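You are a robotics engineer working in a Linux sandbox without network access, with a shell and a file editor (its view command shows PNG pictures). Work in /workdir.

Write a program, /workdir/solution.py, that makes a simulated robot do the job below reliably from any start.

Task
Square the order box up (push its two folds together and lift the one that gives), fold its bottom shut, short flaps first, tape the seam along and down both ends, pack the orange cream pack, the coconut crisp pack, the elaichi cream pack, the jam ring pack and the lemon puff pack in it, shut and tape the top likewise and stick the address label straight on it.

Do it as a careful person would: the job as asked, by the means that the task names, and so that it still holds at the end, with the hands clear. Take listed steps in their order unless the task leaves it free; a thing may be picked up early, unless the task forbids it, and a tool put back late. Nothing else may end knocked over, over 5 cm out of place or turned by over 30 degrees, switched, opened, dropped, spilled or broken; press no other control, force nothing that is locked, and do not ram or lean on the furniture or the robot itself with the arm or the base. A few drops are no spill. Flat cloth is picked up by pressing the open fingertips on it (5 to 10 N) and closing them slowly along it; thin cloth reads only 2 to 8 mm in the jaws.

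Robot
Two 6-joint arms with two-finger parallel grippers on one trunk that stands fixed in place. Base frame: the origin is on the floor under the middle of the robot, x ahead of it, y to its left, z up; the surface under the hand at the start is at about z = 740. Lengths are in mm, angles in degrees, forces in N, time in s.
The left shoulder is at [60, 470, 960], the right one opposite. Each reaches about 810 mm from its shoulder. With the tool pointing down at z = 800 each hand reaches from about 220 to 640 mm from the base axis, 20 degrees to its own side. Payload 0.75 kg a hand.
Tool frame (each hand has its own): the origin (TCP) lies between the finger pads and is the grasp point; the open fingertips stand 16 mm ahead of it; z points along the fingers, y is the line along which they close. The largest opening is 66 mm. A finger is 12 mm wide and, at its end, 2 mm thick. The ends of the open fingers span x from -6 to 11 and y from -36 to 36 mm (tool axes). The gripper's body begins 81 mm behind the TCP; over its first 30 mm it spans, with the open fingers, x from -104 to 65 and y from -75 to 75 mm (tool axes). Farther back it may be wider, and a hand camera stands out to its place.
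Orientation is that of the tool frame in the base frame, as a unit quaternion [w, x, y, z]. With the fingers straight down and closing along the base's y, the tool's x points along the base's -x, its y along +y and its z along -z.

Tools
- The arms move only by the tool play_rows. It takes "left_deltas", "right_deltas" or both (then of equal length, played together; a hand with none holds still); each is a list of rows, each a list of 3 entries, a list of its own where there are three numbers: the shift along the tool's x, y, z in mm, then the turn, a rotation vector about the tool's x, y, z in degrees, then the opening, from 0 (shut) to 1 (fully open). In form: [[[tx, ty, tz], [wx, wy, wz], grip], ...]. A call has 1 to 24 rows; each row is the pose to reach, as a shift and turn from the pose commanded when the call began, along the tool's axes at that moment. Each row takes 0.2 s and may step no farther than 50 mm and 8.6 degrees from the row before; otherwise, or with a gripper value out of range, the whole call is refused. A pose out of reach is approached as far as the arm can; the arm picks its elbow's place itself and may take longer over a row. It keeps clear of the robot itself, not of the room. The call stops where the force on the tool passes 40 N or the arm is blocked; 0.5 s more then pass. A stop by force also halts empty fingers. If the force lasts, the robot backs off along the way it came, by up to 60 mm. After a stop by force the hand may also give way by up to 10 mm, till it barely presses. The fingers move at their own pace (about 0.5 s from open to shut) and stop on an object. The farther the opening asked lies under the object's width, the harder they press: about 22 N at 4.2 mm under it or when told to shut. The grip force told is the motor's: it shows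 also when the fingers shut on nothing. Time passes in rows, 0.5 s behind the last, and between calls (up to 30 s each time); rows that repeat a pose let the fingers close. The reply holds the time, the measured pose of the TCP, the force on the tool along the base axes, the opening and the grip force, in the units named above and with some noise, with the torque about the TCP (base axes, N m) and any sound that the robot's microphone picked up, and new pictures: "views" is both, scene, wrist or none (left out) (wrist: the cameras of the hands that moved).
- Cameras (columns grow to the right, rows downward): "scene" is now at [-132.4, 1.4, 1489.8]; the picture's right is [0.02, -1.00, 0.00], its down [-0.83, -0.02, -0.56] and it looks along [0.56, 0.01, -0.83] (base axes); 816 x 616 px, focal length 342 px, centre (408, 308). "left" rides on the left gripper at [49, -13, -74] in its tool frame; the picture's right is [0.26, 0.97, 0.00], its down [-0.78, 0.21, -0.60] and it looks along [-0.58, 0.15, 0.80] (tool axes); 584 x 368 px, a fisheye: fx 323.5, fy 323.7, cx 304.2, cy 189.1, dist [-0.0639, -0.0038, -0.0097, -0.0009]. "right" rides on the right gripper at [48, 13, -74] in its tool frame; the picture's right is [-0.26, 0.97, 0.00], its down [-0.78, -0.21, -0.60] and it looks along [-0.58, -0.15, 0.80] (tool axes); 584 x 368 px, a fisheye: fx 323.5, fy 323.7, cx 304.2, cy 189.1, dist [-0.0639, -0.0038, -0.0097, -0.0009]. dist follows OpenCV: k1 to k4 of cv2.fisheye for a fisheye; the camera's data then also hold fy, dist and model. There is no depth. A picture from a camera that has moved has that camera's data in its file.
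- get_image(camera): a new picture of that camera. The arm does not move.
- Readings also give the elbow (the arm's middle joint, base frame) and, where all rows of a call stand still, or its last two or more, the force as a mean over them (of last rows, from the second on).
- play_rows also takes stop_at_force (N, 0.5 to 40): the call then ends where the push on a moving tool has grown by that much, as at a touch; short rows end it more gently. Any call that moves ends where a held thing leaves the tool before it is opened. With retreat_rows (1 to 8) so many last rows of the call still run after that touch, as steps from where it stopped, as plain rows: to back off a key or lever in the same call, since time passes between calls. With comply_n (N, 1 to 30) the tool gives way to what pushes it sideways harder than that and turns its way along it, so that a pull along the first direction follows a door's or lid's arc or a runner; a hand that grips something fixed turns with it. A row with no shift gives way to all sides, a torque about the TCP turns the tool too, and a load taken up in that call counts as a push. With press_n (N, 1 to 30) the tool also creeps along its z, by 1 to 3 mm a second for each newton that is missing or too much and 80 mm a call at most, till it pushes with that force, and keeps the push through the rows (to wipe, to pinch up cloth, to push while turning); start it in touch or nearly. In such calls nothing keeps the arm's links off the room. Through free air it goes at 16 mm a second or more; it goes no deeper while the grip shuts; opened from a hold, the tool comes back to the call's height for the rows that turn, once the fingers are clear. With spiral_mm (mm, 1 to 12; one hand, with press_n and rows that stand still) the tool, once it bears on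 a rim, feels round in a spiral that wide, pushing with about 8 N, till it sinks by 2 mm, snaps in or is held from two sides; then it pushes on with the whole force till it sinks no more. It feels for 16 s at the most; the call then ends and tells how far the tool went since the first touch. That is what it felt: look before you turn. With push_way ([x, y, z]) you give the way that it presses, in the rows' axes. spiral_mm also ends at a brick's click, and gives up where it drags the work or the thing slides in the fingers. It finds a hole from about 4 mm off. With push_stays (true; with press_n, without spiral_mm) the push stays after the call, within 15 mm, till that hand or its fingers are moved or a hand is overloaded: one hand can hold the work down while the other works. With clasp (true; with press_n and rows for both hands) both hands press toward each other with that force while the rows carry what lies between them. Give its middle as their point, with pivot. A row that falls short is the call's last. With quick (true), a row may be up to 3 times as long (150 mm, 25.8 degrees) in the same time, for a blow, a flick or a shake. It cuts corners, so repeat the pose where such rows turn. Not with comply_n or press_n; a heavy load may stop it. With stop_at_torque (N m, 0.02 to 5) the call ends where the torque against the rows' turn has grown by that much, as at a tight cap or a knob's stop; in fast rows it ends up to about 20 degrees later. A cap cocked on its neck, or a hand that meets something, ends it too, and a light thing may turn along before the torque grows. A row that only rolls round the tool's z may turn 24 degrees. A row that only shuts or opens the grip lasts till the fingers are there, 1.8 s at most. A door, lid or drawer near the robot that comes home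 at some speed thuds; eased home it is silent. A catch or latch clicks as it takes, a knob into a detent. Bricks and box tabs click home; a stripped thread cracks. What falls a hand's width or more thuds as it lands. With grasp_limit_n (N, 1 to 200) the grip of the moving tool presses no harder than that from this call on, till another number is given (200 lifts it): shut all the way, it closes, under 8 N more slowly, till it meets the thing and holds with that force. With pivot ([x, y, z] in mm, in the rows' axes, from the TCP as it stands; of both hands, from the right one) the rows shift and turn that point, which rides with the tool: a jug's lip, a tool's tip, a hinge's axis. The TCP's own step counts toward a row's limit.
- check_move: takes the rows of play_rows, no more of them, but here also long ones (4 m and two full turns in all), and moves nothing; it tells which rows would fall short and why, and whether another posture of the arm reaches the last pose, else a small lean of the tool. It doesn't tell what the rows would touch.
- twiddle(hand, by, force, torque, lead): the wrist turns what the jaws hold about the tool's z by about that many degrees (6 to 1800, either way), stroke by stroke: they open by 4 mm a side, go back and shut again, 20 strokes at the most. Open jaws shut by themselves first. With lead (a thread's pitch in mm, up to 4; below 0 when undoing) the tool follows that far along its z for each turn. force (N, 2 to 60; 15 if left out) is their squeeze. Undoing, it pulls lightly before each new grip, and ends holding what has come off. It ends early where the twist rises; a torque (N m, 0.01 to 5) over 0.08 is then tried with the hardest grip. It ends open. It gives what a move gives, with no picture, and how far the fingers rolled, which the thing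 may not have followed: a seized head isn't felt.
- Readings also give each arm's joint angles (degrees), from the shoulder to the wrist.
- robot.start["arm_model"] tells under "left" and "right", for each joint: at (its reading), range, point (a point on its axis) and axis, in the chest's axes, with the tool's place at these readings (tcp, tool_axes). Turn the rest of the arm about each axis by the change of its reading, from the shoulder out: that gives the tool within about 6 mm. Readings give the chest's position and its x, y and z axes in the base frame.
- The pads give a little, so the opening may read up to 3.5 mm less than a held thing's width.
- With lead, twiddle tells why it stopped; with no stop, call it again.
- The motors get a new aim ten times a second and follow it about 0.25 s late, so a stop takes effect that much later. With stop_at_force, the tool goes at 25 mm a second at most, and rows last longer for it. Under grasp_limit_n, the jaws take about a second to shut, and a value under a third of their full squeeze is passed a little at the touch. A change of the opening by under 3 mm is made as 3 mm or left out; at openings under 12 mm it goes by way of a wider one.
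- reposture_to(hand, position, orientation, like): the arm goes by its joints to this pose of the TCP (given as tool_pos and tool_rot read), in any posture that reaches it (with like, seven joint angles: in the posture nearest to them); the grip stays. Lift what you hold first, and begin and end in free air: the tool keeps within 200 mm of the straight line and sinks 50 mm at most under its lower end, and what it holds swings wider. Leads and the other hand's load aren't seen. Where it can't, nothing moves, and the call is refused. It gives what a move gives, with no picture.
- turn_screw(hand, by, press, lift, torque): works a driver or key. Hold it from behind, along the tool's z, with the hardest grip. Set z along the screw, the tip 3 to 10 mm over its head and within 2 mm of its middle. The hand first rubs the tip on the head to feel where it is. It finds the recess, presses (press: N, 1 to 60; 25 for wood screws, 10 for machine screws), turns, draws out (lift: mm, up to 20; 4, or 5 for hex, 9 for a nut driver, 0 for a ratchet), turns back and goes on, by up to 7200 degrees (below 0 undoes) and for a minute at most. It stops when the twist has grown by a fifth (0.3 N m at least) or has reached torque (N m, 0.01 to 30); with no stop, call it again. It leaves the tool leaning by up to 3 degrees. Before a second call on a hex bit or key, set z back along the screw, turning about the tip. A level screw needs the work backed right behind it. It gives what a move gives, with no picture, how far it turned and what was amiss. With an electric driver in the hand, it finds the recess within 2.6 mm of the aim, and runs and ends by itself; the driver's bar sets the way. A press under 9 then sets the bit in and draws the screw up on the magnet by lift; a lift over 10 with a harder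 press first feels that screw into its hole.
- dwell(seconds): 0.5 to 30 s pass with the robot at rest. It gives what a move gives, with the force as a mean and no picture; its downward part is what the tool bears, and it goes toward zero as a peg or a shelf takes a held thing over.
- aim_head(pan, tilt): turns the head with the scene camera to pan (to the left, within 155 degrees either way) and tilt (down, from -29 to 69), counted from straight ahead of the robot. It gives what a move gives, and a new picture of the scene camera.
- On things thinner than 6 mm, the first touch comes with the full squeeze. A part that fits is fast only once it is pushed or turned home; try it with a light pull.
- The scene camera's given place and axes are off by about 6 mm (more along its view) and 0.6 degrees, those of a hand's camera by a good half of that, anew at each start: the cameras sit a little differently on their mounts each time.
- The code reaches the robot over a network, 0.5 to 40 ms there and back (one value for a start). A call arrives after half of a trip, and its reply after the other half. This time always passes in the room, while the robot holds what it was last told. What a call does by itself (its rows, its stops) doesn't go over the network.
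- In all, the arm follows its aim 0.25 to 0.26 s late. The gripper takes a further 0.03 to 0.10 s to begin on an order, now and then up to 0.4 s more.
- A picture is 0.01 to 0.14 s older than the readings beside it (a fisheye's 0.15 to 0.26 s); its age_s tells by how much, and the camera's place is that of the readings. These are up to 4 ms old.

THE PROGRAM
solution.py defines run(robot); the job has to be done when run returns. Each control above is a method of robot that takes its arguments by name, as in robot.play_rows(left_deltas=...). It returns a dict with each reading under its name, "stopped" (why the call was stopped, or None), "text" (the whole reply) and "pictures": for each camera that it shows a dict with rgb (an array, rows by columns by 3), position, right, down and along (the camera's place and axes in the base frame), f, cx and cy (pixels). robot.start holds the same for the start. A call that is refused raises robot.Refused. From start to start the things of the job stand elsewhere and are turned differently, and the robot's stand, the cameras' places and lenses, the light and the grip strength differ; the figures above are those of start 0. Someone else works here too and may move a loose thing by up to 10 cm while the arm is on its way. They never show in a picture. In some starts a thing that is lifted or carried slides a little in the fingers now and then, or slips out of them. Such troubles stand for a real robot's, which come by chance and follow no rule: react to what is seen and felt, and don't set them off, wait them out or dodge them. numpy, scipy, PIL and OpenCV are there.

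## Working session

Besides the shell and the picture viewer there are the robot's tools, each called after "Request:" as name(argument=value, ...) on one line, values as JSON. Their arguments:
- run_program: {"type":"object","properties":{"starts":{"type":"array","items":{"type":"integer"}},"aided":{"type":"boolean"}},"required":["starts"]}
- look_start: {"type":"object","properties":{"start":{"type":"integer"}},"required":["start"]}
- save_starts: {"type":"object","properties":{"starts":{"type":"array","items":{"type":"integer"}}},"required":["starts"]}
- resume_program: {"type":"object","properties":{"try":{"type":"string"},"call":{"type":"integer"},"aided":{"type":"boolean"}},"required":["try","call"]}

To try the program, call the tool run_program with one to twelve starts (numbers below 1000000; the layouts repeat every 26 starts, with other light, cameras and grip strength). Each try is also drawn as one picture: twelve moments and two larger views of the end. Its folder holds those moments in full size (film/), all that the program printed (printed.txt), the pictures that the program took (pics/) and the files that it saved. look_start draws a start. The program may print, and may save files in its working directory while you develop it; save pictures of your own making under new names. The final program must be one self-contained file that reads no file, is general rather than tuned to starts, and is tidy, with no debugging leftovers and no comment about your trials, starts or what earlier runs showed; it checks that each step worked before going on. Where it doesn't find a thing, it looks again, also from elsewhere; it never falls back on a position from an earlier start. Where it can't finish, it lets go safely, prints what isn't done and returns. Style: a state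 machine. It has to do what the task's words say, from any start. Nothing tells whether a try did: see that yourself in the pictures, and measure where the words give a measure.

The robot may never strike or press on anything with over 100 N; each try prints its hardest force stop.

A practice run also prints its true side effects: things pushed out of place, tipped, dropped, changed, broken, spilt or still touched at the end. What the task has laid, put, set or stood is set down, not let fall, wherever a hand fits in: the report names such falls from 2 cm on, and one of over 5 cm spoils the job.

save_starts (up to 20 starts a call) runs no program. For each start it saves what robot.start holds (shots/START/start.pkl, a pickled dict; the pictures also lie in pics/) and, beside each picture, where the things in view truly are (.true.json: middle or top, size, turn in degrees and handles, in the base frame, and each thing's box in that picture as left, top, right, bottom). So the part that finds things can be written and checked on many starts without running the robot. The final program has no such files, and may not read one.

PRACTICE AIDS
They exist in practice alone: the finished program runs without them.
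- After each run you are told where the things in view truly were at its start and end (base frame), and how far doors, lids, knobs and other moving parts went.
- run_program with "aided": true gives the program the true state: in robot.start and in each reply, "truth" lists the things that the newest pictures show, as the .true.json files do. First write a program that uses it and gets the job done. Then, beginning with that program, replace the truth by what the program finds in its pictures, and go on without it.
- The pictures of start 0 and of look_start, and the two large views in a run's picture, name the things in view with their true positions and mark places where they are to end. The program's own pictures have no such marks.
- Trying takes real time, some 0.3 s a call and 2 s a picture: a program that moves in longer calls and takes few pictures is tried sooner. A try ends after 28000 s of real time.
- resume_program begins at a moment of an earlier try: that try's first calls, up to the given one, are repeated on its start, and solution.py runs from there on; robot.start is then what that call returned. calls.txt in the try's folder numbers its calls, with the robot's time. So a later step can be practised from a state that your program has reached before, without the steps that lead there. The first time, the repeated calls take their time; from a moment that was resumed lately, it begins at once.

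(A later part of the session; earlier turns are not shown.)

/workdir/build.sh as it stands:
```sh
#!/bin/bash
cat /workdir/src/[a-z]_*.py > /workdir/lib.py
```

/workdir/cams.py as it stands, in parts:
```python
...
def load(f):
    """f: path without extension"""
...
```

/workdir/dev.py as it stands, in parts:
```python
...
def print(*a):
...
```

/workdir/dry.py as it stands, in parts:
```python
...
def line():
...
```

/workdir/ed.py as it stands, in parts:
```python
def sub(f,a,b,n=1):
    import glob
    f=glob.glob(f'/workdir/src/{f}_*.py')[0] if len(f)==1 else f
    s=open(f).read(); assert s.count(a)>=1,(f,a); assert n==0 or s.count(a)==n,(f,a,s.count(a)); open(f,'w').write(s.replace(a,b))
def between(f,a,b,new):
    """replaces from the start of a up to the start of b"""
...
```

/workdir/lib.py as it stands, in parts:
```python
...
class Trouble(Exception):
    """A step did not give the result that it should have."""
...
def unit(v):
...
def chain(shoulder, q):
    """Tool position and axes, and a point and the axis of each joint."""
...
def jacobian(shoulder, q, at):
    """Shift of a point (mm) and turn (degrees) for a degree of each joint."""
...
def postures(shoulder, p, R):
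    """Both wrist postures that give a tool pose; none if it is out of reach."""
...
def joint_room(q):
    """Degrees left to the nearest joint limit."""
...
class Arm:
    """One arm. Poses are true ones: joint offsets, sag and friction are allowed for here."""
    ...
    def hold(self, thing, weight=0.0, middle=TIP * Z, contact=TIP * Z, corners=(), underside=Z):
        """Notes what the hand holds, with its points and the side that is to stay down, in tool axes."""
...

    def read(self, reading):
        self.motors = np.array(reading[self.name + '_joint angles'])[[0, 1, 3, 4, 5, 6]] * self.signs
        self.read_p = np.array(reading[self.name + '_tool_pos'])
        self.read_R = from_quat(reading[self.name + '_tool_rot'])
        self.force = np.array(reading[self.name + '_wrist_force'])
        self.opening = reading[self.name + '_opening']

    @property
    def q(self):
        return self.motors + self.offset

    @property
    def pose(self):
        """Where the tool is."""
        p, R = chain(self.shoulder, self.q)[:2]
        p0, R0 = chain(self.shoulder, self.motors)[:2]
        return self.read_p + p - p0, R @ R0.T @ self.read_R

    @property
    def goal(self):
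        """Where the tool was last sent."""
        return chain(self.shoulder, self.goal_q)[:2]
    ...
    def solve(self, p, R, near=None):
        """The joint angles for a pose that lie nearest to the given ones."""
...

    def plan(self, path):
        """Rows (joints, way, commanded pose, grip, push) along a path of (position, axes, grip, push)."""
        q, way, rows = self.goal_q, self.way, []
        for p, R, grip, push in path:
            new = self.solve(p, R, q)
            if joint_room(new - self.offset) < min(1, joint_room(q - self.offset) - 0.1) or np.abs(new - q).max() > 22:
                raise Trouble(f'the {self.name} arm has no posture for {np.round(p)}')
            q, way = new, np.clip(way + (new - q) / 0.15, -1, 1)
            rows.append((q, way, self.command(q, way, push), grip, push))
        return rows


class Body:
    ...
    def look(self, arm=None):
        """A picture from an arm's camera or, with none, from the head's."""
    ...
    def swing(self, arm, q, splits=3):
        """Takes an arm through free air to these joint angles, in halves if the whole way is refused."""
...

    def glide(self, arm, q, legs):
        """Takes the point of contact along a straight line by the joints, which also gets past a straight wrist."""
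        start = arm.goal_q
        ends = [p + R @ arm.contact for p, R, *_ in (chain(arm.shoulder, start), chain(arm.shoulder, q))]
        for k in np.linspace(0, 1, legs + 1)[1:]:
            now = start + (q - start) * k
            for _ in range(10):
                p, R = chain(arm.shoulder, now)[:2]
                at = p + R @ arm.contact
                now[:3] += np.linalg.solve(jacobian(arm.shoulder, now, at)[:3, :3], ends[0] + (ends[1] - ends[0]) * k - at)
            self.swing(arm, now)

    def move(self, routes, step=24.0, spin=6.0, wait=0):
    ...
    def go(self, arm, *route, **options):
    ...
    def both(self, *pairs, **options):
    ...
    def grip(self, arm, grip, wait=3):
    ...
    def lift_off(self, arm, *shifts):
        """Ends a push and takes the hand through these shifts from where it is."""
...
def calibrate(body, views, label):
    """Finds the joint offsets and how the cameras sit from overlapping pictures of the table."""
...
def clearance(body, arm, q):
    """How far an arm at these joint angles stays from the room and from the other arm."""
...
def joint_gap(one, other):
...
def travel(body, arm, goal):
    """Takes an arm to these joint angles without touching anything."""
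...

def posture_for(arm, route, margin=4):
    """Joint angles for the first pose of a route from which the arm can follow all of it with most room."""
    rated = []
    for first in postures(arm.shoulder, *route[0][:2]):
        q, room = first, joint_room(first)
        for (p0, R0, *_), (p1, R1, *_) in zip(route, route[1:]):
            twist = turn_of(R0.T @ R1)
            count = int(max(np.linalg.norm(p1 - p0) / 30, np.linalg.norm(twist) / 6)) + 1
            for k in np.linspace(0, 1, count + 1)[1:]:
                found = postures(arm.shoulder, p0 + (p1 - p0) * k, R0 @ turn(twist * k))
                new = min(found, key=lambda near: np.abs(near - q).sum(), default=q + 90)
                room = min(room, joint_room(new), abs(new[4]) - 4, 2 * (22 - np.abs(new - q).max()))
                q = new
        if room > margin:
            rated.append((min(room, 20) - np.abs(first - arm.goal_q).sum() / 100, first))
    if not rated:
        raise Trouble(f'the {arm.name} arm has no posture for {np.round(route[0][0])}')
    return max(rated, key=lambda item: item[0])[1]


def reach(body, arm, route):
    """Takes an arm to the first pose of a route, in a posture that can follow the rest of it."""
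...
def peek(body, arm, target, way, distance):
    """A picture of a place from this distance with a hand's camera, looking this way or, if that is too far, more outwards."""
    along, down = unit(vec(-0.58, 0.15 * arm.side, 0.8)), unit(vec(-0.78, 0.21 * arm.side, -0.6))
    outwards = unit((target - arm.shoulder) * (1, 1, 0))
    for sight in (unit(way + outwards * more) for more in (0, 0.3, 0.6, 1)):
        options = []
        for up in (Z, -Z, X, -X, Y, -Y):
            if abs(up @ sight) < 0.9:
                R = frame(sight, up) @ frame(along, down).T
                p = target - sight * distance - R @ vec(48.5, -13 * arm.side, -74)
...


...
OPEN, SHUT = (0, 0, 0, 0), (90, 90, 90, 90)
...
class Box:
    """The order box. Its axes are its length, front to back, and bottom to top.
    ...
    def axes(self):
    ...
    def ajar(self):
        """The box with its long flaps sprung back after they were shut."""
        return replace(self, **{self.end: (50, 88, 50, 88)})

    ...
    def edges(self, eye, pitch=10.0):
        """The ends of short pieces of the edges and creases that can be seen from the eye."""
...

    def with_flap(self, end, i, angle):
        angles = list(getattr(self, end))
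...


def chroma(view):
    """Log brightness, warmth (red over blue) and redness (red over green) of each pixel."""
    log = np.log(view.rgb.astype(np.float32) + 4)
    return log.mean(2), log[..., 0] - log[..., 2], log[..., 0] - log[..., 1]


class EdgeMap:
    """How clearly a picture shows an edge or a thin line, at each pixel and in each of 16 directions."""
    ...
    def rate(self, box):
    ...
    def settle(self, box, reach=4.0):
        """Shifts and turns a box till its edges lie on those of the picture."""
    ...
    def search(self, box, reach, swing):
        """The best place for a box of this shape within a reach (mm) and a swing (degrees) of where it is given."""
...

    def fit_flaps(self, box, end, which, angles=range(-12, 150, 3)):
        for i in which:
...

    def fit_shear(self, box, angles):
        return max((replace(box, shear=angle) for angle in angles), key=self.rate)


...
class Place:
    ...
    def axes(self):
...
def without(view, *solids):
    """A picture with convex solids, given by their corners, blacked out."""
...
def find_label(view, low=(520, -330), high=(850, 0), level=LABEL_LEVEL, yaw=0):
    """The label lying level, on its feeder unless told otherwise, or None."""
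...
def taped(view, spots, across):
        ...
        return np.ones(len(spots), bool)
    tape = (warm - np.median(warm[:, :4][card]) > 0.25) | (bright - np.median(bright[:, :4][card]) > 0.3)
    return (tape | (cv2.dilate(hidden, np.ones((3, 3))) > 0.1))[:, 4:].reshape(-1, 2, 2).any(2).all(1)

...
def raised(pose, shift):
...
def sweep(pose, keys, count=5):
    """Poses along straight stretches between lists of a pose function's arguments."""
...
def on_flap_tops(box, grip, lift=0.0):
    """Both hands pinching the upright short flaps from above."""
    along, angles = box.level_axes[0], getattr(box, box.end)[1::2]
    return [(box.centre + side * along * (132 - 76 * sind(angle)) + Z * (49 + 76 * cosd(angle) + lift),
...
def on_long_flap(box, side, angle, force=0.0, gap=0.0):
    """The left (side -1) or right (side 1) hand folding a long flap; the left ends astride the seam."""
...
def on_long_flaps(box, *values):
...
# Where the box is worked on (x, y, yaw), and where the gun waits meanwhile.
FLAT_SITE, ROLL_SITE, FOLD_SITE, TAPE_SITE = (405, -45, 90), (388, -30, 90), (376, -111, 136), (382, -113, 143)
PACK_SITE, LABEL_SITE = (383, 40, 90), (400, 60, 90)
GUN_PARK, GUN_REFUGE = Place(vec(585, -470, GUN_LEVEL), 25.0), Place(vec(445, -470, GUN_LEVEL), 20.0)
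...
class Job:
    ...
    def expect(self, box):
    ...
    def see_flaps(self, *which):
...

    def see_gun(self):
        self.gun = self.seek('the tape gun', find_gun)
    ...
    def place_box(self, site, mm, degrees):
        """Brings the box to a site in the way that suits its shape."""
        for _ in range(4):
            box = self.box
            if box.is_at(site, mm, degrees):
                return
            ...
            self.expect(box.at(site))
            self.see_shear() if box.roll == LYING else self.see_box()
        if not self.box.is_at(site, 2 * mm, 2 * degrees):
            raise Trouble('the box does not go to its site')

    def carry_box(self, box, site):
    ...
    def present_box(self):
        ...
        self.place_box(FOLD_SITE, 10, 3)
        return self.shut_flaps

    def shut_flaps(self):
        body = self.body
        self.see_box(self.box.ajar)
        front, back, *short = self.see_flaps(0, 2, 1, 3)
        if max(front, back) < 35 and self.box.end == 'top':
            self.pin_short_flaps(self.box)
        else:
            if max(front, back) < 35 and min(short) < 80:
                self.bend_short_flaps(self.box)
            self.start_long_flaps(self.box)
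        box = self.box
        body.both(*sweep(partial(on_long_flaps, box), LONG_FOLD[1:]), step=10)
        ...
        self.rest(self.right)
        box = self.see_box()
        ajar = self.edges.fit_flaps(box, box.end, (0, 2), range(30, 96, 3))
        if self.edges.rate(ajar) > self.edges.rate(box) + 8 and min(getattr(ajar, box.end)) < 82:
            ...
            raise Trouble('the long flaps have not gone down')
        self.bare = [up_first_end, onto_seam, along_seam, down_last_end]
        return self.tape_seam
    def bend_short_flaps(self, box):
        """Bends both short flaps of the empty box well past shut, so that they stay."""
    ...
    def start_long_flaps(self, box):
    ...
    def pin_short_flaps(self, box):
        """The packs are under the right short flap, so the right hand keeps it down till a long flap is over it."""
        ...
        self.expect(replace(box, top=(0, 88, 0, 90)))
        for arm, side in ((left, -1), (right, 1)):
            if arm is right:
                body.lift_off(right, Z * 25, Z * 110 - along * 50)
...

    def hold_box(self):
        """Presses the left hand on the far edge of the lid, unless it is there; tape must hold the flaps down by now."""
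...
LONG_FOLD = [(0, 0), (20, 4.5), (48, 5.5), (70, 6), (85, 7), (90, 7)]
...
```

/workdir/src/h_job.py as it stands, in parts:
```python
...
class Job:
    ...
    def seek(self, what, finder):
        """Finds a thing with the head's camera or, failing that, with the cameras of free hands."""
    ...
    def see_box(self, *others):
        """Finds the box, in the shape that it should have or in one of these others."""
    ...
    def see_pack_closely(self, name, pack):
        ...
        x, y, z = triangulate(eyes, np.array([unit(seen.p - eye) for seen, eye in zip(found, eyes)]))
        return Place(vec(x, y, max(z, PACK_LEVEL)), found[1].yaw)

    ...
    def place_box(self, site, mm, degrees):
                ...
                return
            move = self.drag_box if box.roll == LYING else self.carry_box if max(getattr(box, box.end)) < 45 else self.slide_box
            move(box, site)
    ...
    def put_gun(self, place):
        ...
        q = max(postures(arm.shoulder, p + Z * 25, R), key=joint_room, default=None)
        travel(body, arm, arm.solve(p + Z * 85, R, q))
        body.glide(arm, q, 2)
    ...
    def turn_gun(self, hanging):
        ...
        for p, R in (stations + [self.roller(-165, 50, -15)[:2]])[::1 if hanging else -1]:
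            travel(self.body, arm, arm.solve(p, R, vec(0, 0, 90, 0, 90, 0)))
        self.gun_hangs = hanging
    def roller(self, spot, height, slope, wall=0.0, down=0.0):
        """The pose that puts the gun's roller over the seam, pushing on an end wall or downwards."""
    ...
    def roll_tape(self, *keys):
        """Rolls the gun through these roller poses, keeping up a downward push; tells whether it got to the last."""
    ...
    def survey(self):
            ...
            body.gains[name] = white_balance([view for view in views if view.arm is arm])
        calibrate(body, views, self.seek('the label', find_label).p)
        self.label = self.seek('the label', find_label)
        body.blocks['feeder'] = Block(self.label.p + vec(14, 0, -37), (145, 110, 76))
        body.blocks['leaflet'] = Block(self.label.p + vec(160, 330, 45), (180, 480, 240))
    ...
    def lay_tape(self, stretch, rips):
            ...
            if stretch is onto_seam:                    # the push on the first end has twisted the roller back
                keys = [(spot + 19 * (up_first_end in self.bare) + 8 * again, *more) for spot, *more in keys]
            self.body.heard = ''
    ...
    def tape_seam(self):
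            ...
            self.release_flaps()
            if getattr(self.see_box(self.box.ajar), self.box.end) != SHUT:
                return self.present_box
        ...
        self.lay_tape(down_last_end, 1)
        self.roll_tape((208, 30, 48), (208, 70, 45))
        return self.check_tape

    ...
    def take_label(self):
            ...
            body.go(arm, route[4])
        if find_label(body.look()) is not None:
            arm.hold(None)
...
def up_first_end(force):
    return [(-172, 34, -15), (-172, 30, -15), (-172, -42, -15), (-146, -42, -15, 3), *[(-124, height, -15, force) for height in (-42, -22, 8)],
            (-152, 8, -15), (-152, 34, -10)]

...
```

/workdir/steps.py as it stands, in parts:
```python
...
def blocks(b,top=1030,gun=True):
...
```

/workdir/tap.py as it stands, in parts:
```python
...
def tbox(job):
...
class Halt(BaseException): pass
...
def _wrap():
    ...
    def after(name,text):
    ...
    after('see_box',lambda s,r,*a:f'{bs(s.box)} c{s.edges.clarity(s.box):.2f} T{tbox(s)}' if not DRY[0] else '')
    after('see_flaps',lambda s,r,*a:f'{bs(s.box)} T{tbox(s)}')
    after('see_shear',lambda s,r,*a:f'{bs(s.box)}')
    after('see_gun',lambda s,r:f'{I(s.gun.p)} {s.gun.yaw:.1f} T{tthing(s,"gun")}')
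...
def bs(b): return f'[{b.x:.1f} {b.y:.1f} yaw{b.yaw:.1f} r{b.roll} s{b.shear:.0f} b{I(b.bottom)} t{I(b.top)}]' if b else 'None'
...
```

```bash
cd /workdir; cat ed.py; cat > tmp/e1.py <<'E'
import sys; sys.path.insert(0,'/workdir')
from ed import *
# label
sub('h',"""        calibrate(body, views, self.seek('the label', find_label).p)
        self.label = self.seek('the label', find_label)
""","""        calibrate(body, views, self.seek('the label', find_label).p)
        self.label = self.seek('the label', find_label)
""")
sub('h',"""            label = self.seek('the label', find_label)
            way = label.axes[:, 0]""","""            self.label = label = self.seek('the label', lambda view: find_label(without(view, body.blocks['leaflet'].corners)))
            way = label.axes[:, 0]""")
sub('h',"if find_label(body.look()) is not None:","if find_label(body.look(), self.label.p - 90, self.label.p + 90) is not None:")
# packs
sub('h',"""        return Place(vec(x, y, max(z, PACK_LEVEL)), found[1].yaw)""",
"""        return Place(vec(x, y, PACK_LEVEL if z < PACK_LEVEL + 30 else z - 14), found[1].yaw)    # its lit top shows best""")
# tape
sub('h',"""    return [(-172, 34, -15), (-172, 30, -15), (-172, -42, -15), (-146, -42, -15, 3), *[(-124, height, -15, force) for height in (-42, -22, 8)],
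            (-152, 8, -15), (-152, 34, -10)]""","""    pressing = [(-124, height, -15, force) for height in (-33, -14, 10)]
    return [(-172, 34, -15), (-172, 30, -15), (-172, -33, -15), (-146, -33, -15, 3), *pressing, (-152, 10, -15), (-152, 34, -10)]""")
sub('h',"spot + 19 * (up_first_end in self.bare)","spot + 11 * (up_first_end in self.bare)")
sub('f',"[card]) > 0.25)","[card]) > 0.2)")
sub('d',"""    outwards = unit((target - arm.shoulder) * (1, 1, 0))
    for sight""","""    outwards = unit((target - arm.shoulder) * (1, 1, 0))
    if arm.grip < 0.7:
        body.grip(arm, 0.9, wait=1)
    for sight""")
# straight ways
sub('b',"""    def glide(self, arm, q, legs):
        \"\"\"Takes the point of contact along a straight line by the joints, which also gets past a straight wrist.\"\"\"
        start = arm.goal_q
        ends = [p + R @ arm.contact for p, R, *_ in (chain(arm.shoulder, start), chain(arm.shoulder, q))]
        for k in np.linspace(0, 1, legs + 1)[1:]:
            now = start + (q - start) * k
            for _ in range(10):
                p, R = chain(arm.shoulder, now)[:2]
                at = p + R @ arm.contact
                now[:3] += np.linalg.solve(jacobian(arm.shoulder, now, at)[:3, :3], ends[0] + (ends[1] - ends[0]) * k - at)
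            self.swing(arm, now)
""","""    def glide(self, arm, q, legs):
        \"\"\"Takes the point of contact along a straight line by the joints, which also gets past a straight wrist.\"\"\"
        for stop in arm.line_to(q, legs):
            self.swing(arm, stop)
""")
sub('b',"""    def plan(self, path):""","""    def line_to(self, q, legs):
        \"\"\"Joint angles on the way to these that keep the point of contact on a straight line.\"\"\"
        ends = [p + R @ self.contact for p, R, *_ in (chain(self.shoulder, self.goal_q), chain(self.shoulder, q))]
        stops = np.linspace(self.goal_q, q, legs + 1)[1:]
        for stop, spot in zip(stops, np.linspace(*ends, legs + 1)[1:]):
            for _ in range(10):
                p, R = chain(self.shoulder, stop)[:2]
                at = p + R @ self.contact
                stop[:3] += np.linalg.solve(jacobian(self.shoulder, stop, at)[:3, :3], spot - at)
        return stops

    def plan(self, path):""")
sub('d',"""def posture_for(arm""","""def carry(body, arm, goal):
    \"\"\"The same along a straight line where there is room for that, which keeps a load low and over the table.\"\"\"
    if all(clearance(body, arm, q) > 8 and joint_room(q) > 3 for q in arm.line_to(goal, 12)):
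        body.glide(arm, goal, int(joint_gap(arm.goal_q, goal) / 60) + 1)
    else:
        travel(body, arm, goal)


def posture_for(arm""")
sub('h',"travel(body, arm, arm.solve(p + Z * 85, R, q))","carry(body, arm, arm.solve(p + Z * 70, R, q))")
sub('h',"            travel(self.body, arm, arm.solve(p, R, vec(0, 0, 90, 0, 90, 0)))","            carry(self.body, arm, arm.solve(p, R, vec(0, 0, 90, 0, 90, 0)))")
sub('h',"""        self.roll_tape((208, 30, 48), (208, 70, 45))
""","""        self.roll_tape((208, 30, 48), (208, 70, 45), (100, 60, 40), (-50, 50, 24))
        body.glide(right, postures(right.shoulder, *self.roller(-50, 50, -10)[:2])[0], 5)
""")
# flaps
sub('e',"""        \"\"\"The box with its long flaps sprung back after they were shut.\"\"\"
        return replace(self, **{self.end: (50, 88, 50, 88)})""","""        \"\"\"The shapes of the box when its long flaps have sprung back, or one of them was missed.\"\"\"
        return [replace(self, **{self.end: (front, 88, back, 88)}) for front, back in ((50, 50), (0, 50), (50, 0))]""")
sub('e',"""    @property
    def lid(self):""","""    @property
    def flaps(self):
        \"\"\"The angles of the upper flaps.\"\"\"
        return getattr(self, self.end)

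    @property
    def lid(self):""")
sub('h',"getattr(self.see_box(self.box.ajar), self.box.end) != SHUT","self.see_box(*self.box.ajar).flaps != SHUT",2)
sub('h',"max(getattr(box, box.end)) < 45","max(box.flaps) < 45")
sub('g',"getattr(box, box.end)[1::2]","box.flaps[1::2]")
E
python tmp/e1.py; grep -n "see_flaps\|ajar\|present_box" src/h_job.py
```

```text
def sub(f,a,b,n=1):
    import glob
    f=glob.glob(f'/workdir/src/{f}_*.py')[0] if len(f)==1 else f
    s=open(f).read(); assert s.count(a)>=1,(f,a); assert n==0 or s.count(a)==n,(f,a,s.count(a)); open(f,'w').write(s.replace(a,b))
def between(f,a,b,new):
    """replaces from the start of a up to the start of b"""
    import glob
    f=glob.glob(f'/workdir/src/{f}_*.py')[0] if len(f)==1 else f
    s=open(f).read(); assert s.count(a)==1,(f,a,s.count(a)); i=s.index(a); j=s.index(b,i+1) if b else len(s); open(f,'w').write(s[:i]+new+s[j:])
110:    def see_flaps(self, *which):
612:        return self.present_box
614:    def present_box(self):
621:        self.see_box(self.box.ajar)
622:        front, back, *short = self.see_flaps(0, 2, 1, 3)
639:        ajar = self.edges.fit_flaps(box, box.end, (0, 2), range(30, 96, 3))
640:        if self.edges.rate(ajar) > self.edges.rate(box) + 8 and min(getattr(ajar, box.end)) < 82:
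642:            self.expect(box.ajar)
660:        if min(self.see_flaps(1, 3)) < 78:
748:            if self.see_box(*self.box.ajar).flaps != SHUT:
749:                return self.present_box
775:        if self.see_box(*self.box.ajar).flaps != SHUT:
777:            return self.present_box
831:        return self.pack if self.packs else self.present_box
```

```bash
cd /workdir; cat > tmp/e2.py <<'E'
import sys; sys.path.insert(0,'/workdir')
from ed import *
between('h',"    def present_box(self):","        box = self.box\n        body.both(*sweep(partial(on_long_flaps, box), LONG_FOLD[1:])",'''    def shut_flaps(self):
        body = self.body
        self.see_box(*(self.box.ajar if self.attempt else ()))
        self.place_box(*((FOLD_SITE, 10, 3) if self.box.flaps == OPEN else (REFOLD_SITE, 16, 4)))
        if self.box.end == 'top' and max(self.box.flaps[::2]) < 35:
            self.pin_short_flaps(self.box)
        else:
            if min(self.box.flaps[1::2]) < 78:
                self.bend_short_flaps(self.box)
            self.start_long_flaps(self.box)
''')
sub('h',"self.present_box","self.shut_flaps",0)
between('h',"        box = self.see_box()\n        ajar = self.edges.fit_flaps","        self.bare = [up_first_end",'''        box = self.see_box(*box.ajar)
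        ajar = self.edges.fit_flaps(box, (0, 2), range(30, 96, 3))
        if box.flaps != SHUT or (self.edges.rate(ajar) > self.edges.rate(box) + 8 and min(ajar.flaps) < 82):
            self.left.hold(None)
            raise Trouble('the long flaps have not gone down')
''')
between('h',"    def see_flaps(self","    def see_gun(self)","")
sub('h',"""        self.see_box()
        if min(self.see_flaps(1, 3)) < 78:
""","""        self.see_box()
        self.expect(self.edges.settle(self.edges.fit_flaps(self.box, (1, 3), range(-12, 150, 3))))
        if min(self.box.flaps[1::2]) < 78:
""")
between('e',"    def with_flap(self","\n\ndef chroma",'''    def with_flap(self, i, angle):
        return replace(self, **{self.end: (*self.flaps[:i], angle, *self.flaps[i + 1:])})
''')
between('e',"    def fit_flaps(self","    def fit_shear",'''    def fit_flaps(self, box, which, angles):
        for i in which:
            box = max((box.with_flap(i, angle) for angle in angles), key=self.rate)
        return box

''')
between('h',"        for arm, side in ((left, -1), (right, 1)):\n            if arm is right:","    def hold_box",'''        self.come_to_long_flap(left, -1)
        body.go(left, on_long_flap(box, -1, 15, 2.5), step=10)
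        body.lift_off(right, Z * 25, Z * 110 - along * 50)
        self.expect(EdgeMap(body.look()).search(replace(box, top=(6, 88, 0, 88)), 24, 9))     # the push has shifted the box
        self.come_to_long_flap(right, 1)
        body.both(on_long_flaps(self.box, *LONG_FOLD[1]), step=7)

    def come_to_long_flap(self, arm, side):
        body, pose = self.body, partial(on_long_flap, self.box, side)
        beside = pose(0, 0, 17)
        body.grip(arm, beside[2], wait=1)
        reach(body, arm, [raised(beside, Z * 40), beside, *sweep(pose, LONG_FOLD)])
        body.go(arm, beside)
        body.go(arm, pose(0), step=10)

''')
sub('h',"""FLAT_SITE, ROLL_SITE, FOLD_SITE, TAPE_SITE = (405, -45, 90), (388, -30, 90), (376, -111, 136), (382, -113, 143)
PACK_SITE, LABEL_SITE = (383, 40, 90), (400, 60, 90)""","""FLAT_SITE, ROLL_SITE, PACK_SITE, LABEL_SITE = (405, -45, 90), (388, -30, 90), (383, 40, 90), (400, 60, 90)
FOLD_SITE, REFOLD_SITE, TAPE_SITE = (376, -111, 136), (378, -111, 140), (382, -113, 142)""")
sub('tap.py',"    after('see_flaps',lambda s,r,*a:f'{bs(s.box)} T{tbox(s)}')\n","    after('come_to_long_flap',lambda s,r,*a:f'{bs(s.box)} T{tbox(s)}')\n")
E
python tmp/e2.py; ./build.sh; cat > tmp/foldmap.py <<'E'
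import sys; sys.path.insert(0,'/workdir')
from tap import *
st=pickle.load(open('/workdir/shots/1/start.pkl','rb')); A=[Arm(n,st) for n in('left','right')]
def ok(arm,route):
    try: posture_for(arm,route); return True
    except Trouble: return False
for roll in (180,0):
  print('roll',roll,'rows x, cols y -140..-90; L/R long fold fails, s/t short')
  for x in (360,376,392):
    line=''
    for yaw in (132,136,141,146):
        line+=f' | {yaw}:'
        for y in (-140,-128,-116,-104,-92):
            b=Box(x,y,yaw,roll,bottom=SHUT if roll==0 else OPEN); c=''
            for arm,side in zip(A,(-1,1)):
                pose=partial(on_long_flap,b,side); be=pose(0,0,17)
                if not ok(arm,[raised(be,Z*40),be,*sweep(pose,LONG_FOLD)]): c+=arm.name[0].upper()
            line+=' '+(c or '.').ljust(2)
    print(x,line)
E
python tmp/foldmap.py
```

```text
roll 180 rows x, cols y -140..-90; L/R long fold fails, s/t short
360  | 132: .  .  .  .  .  | 136: .  .  .  .  .  | 141: L  .  .  .  .  | 146: L  L  .  .  . 
376  | 132: .  .  .  .  .  | 136: .  .  .  .  .  | 141: .  .  .  .  .  | 146: .  .  .  .  . 
392  | 132: .  .  .  .  .  | 136: .  .  .  .  .  | 141: .  .  .  .  .  | 146: .  .  .  .  . 
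roll 0 rows x, cols y -140..-90; L/R long fold fails, s/t short
360  | 132: .  .  .  .  .  | 136: .  .  .  .  .  | 141: .  .  .  .  .  | 146: L  .  .  .  . 
376  | 132: .  .  .  .  .  | 136: .  .  .  .  .  | 141: .  .  .  .  .  | 146: .  .  .  .  . 
392  | 132: .  .  .  .  .  | 136: .  .  .  .  .  | 141: .  .  .  .  .  | 146: .  .  .  .  . 
```

```bash
cd /workdir; ls; wc -l src/*.py
```

```text
__pycache__
build.sh
c.sh
cams.py
dev.py
dry.py
dry2.py
drystub.py
ed.py
gunfit.py
gunlog.py
inhand.py
last
last.sh
lib.py
mk.sh
o.sh
pics
recal.py
runs
sfm.py
shots
show.sh
solution.py
src
src_087
start0
steps.py
tap.py
tap_old.py
tmp
tools_m.py
   163 src/a_geom.py
   250 src/b_arms.py
   138 src/c_calib.py
   162 src/d_paths.py
   197 src/e_box.py
   246 src/f_things.py
   196 src/g_poses.py
   997 src/h_job.py
  2349 total
```

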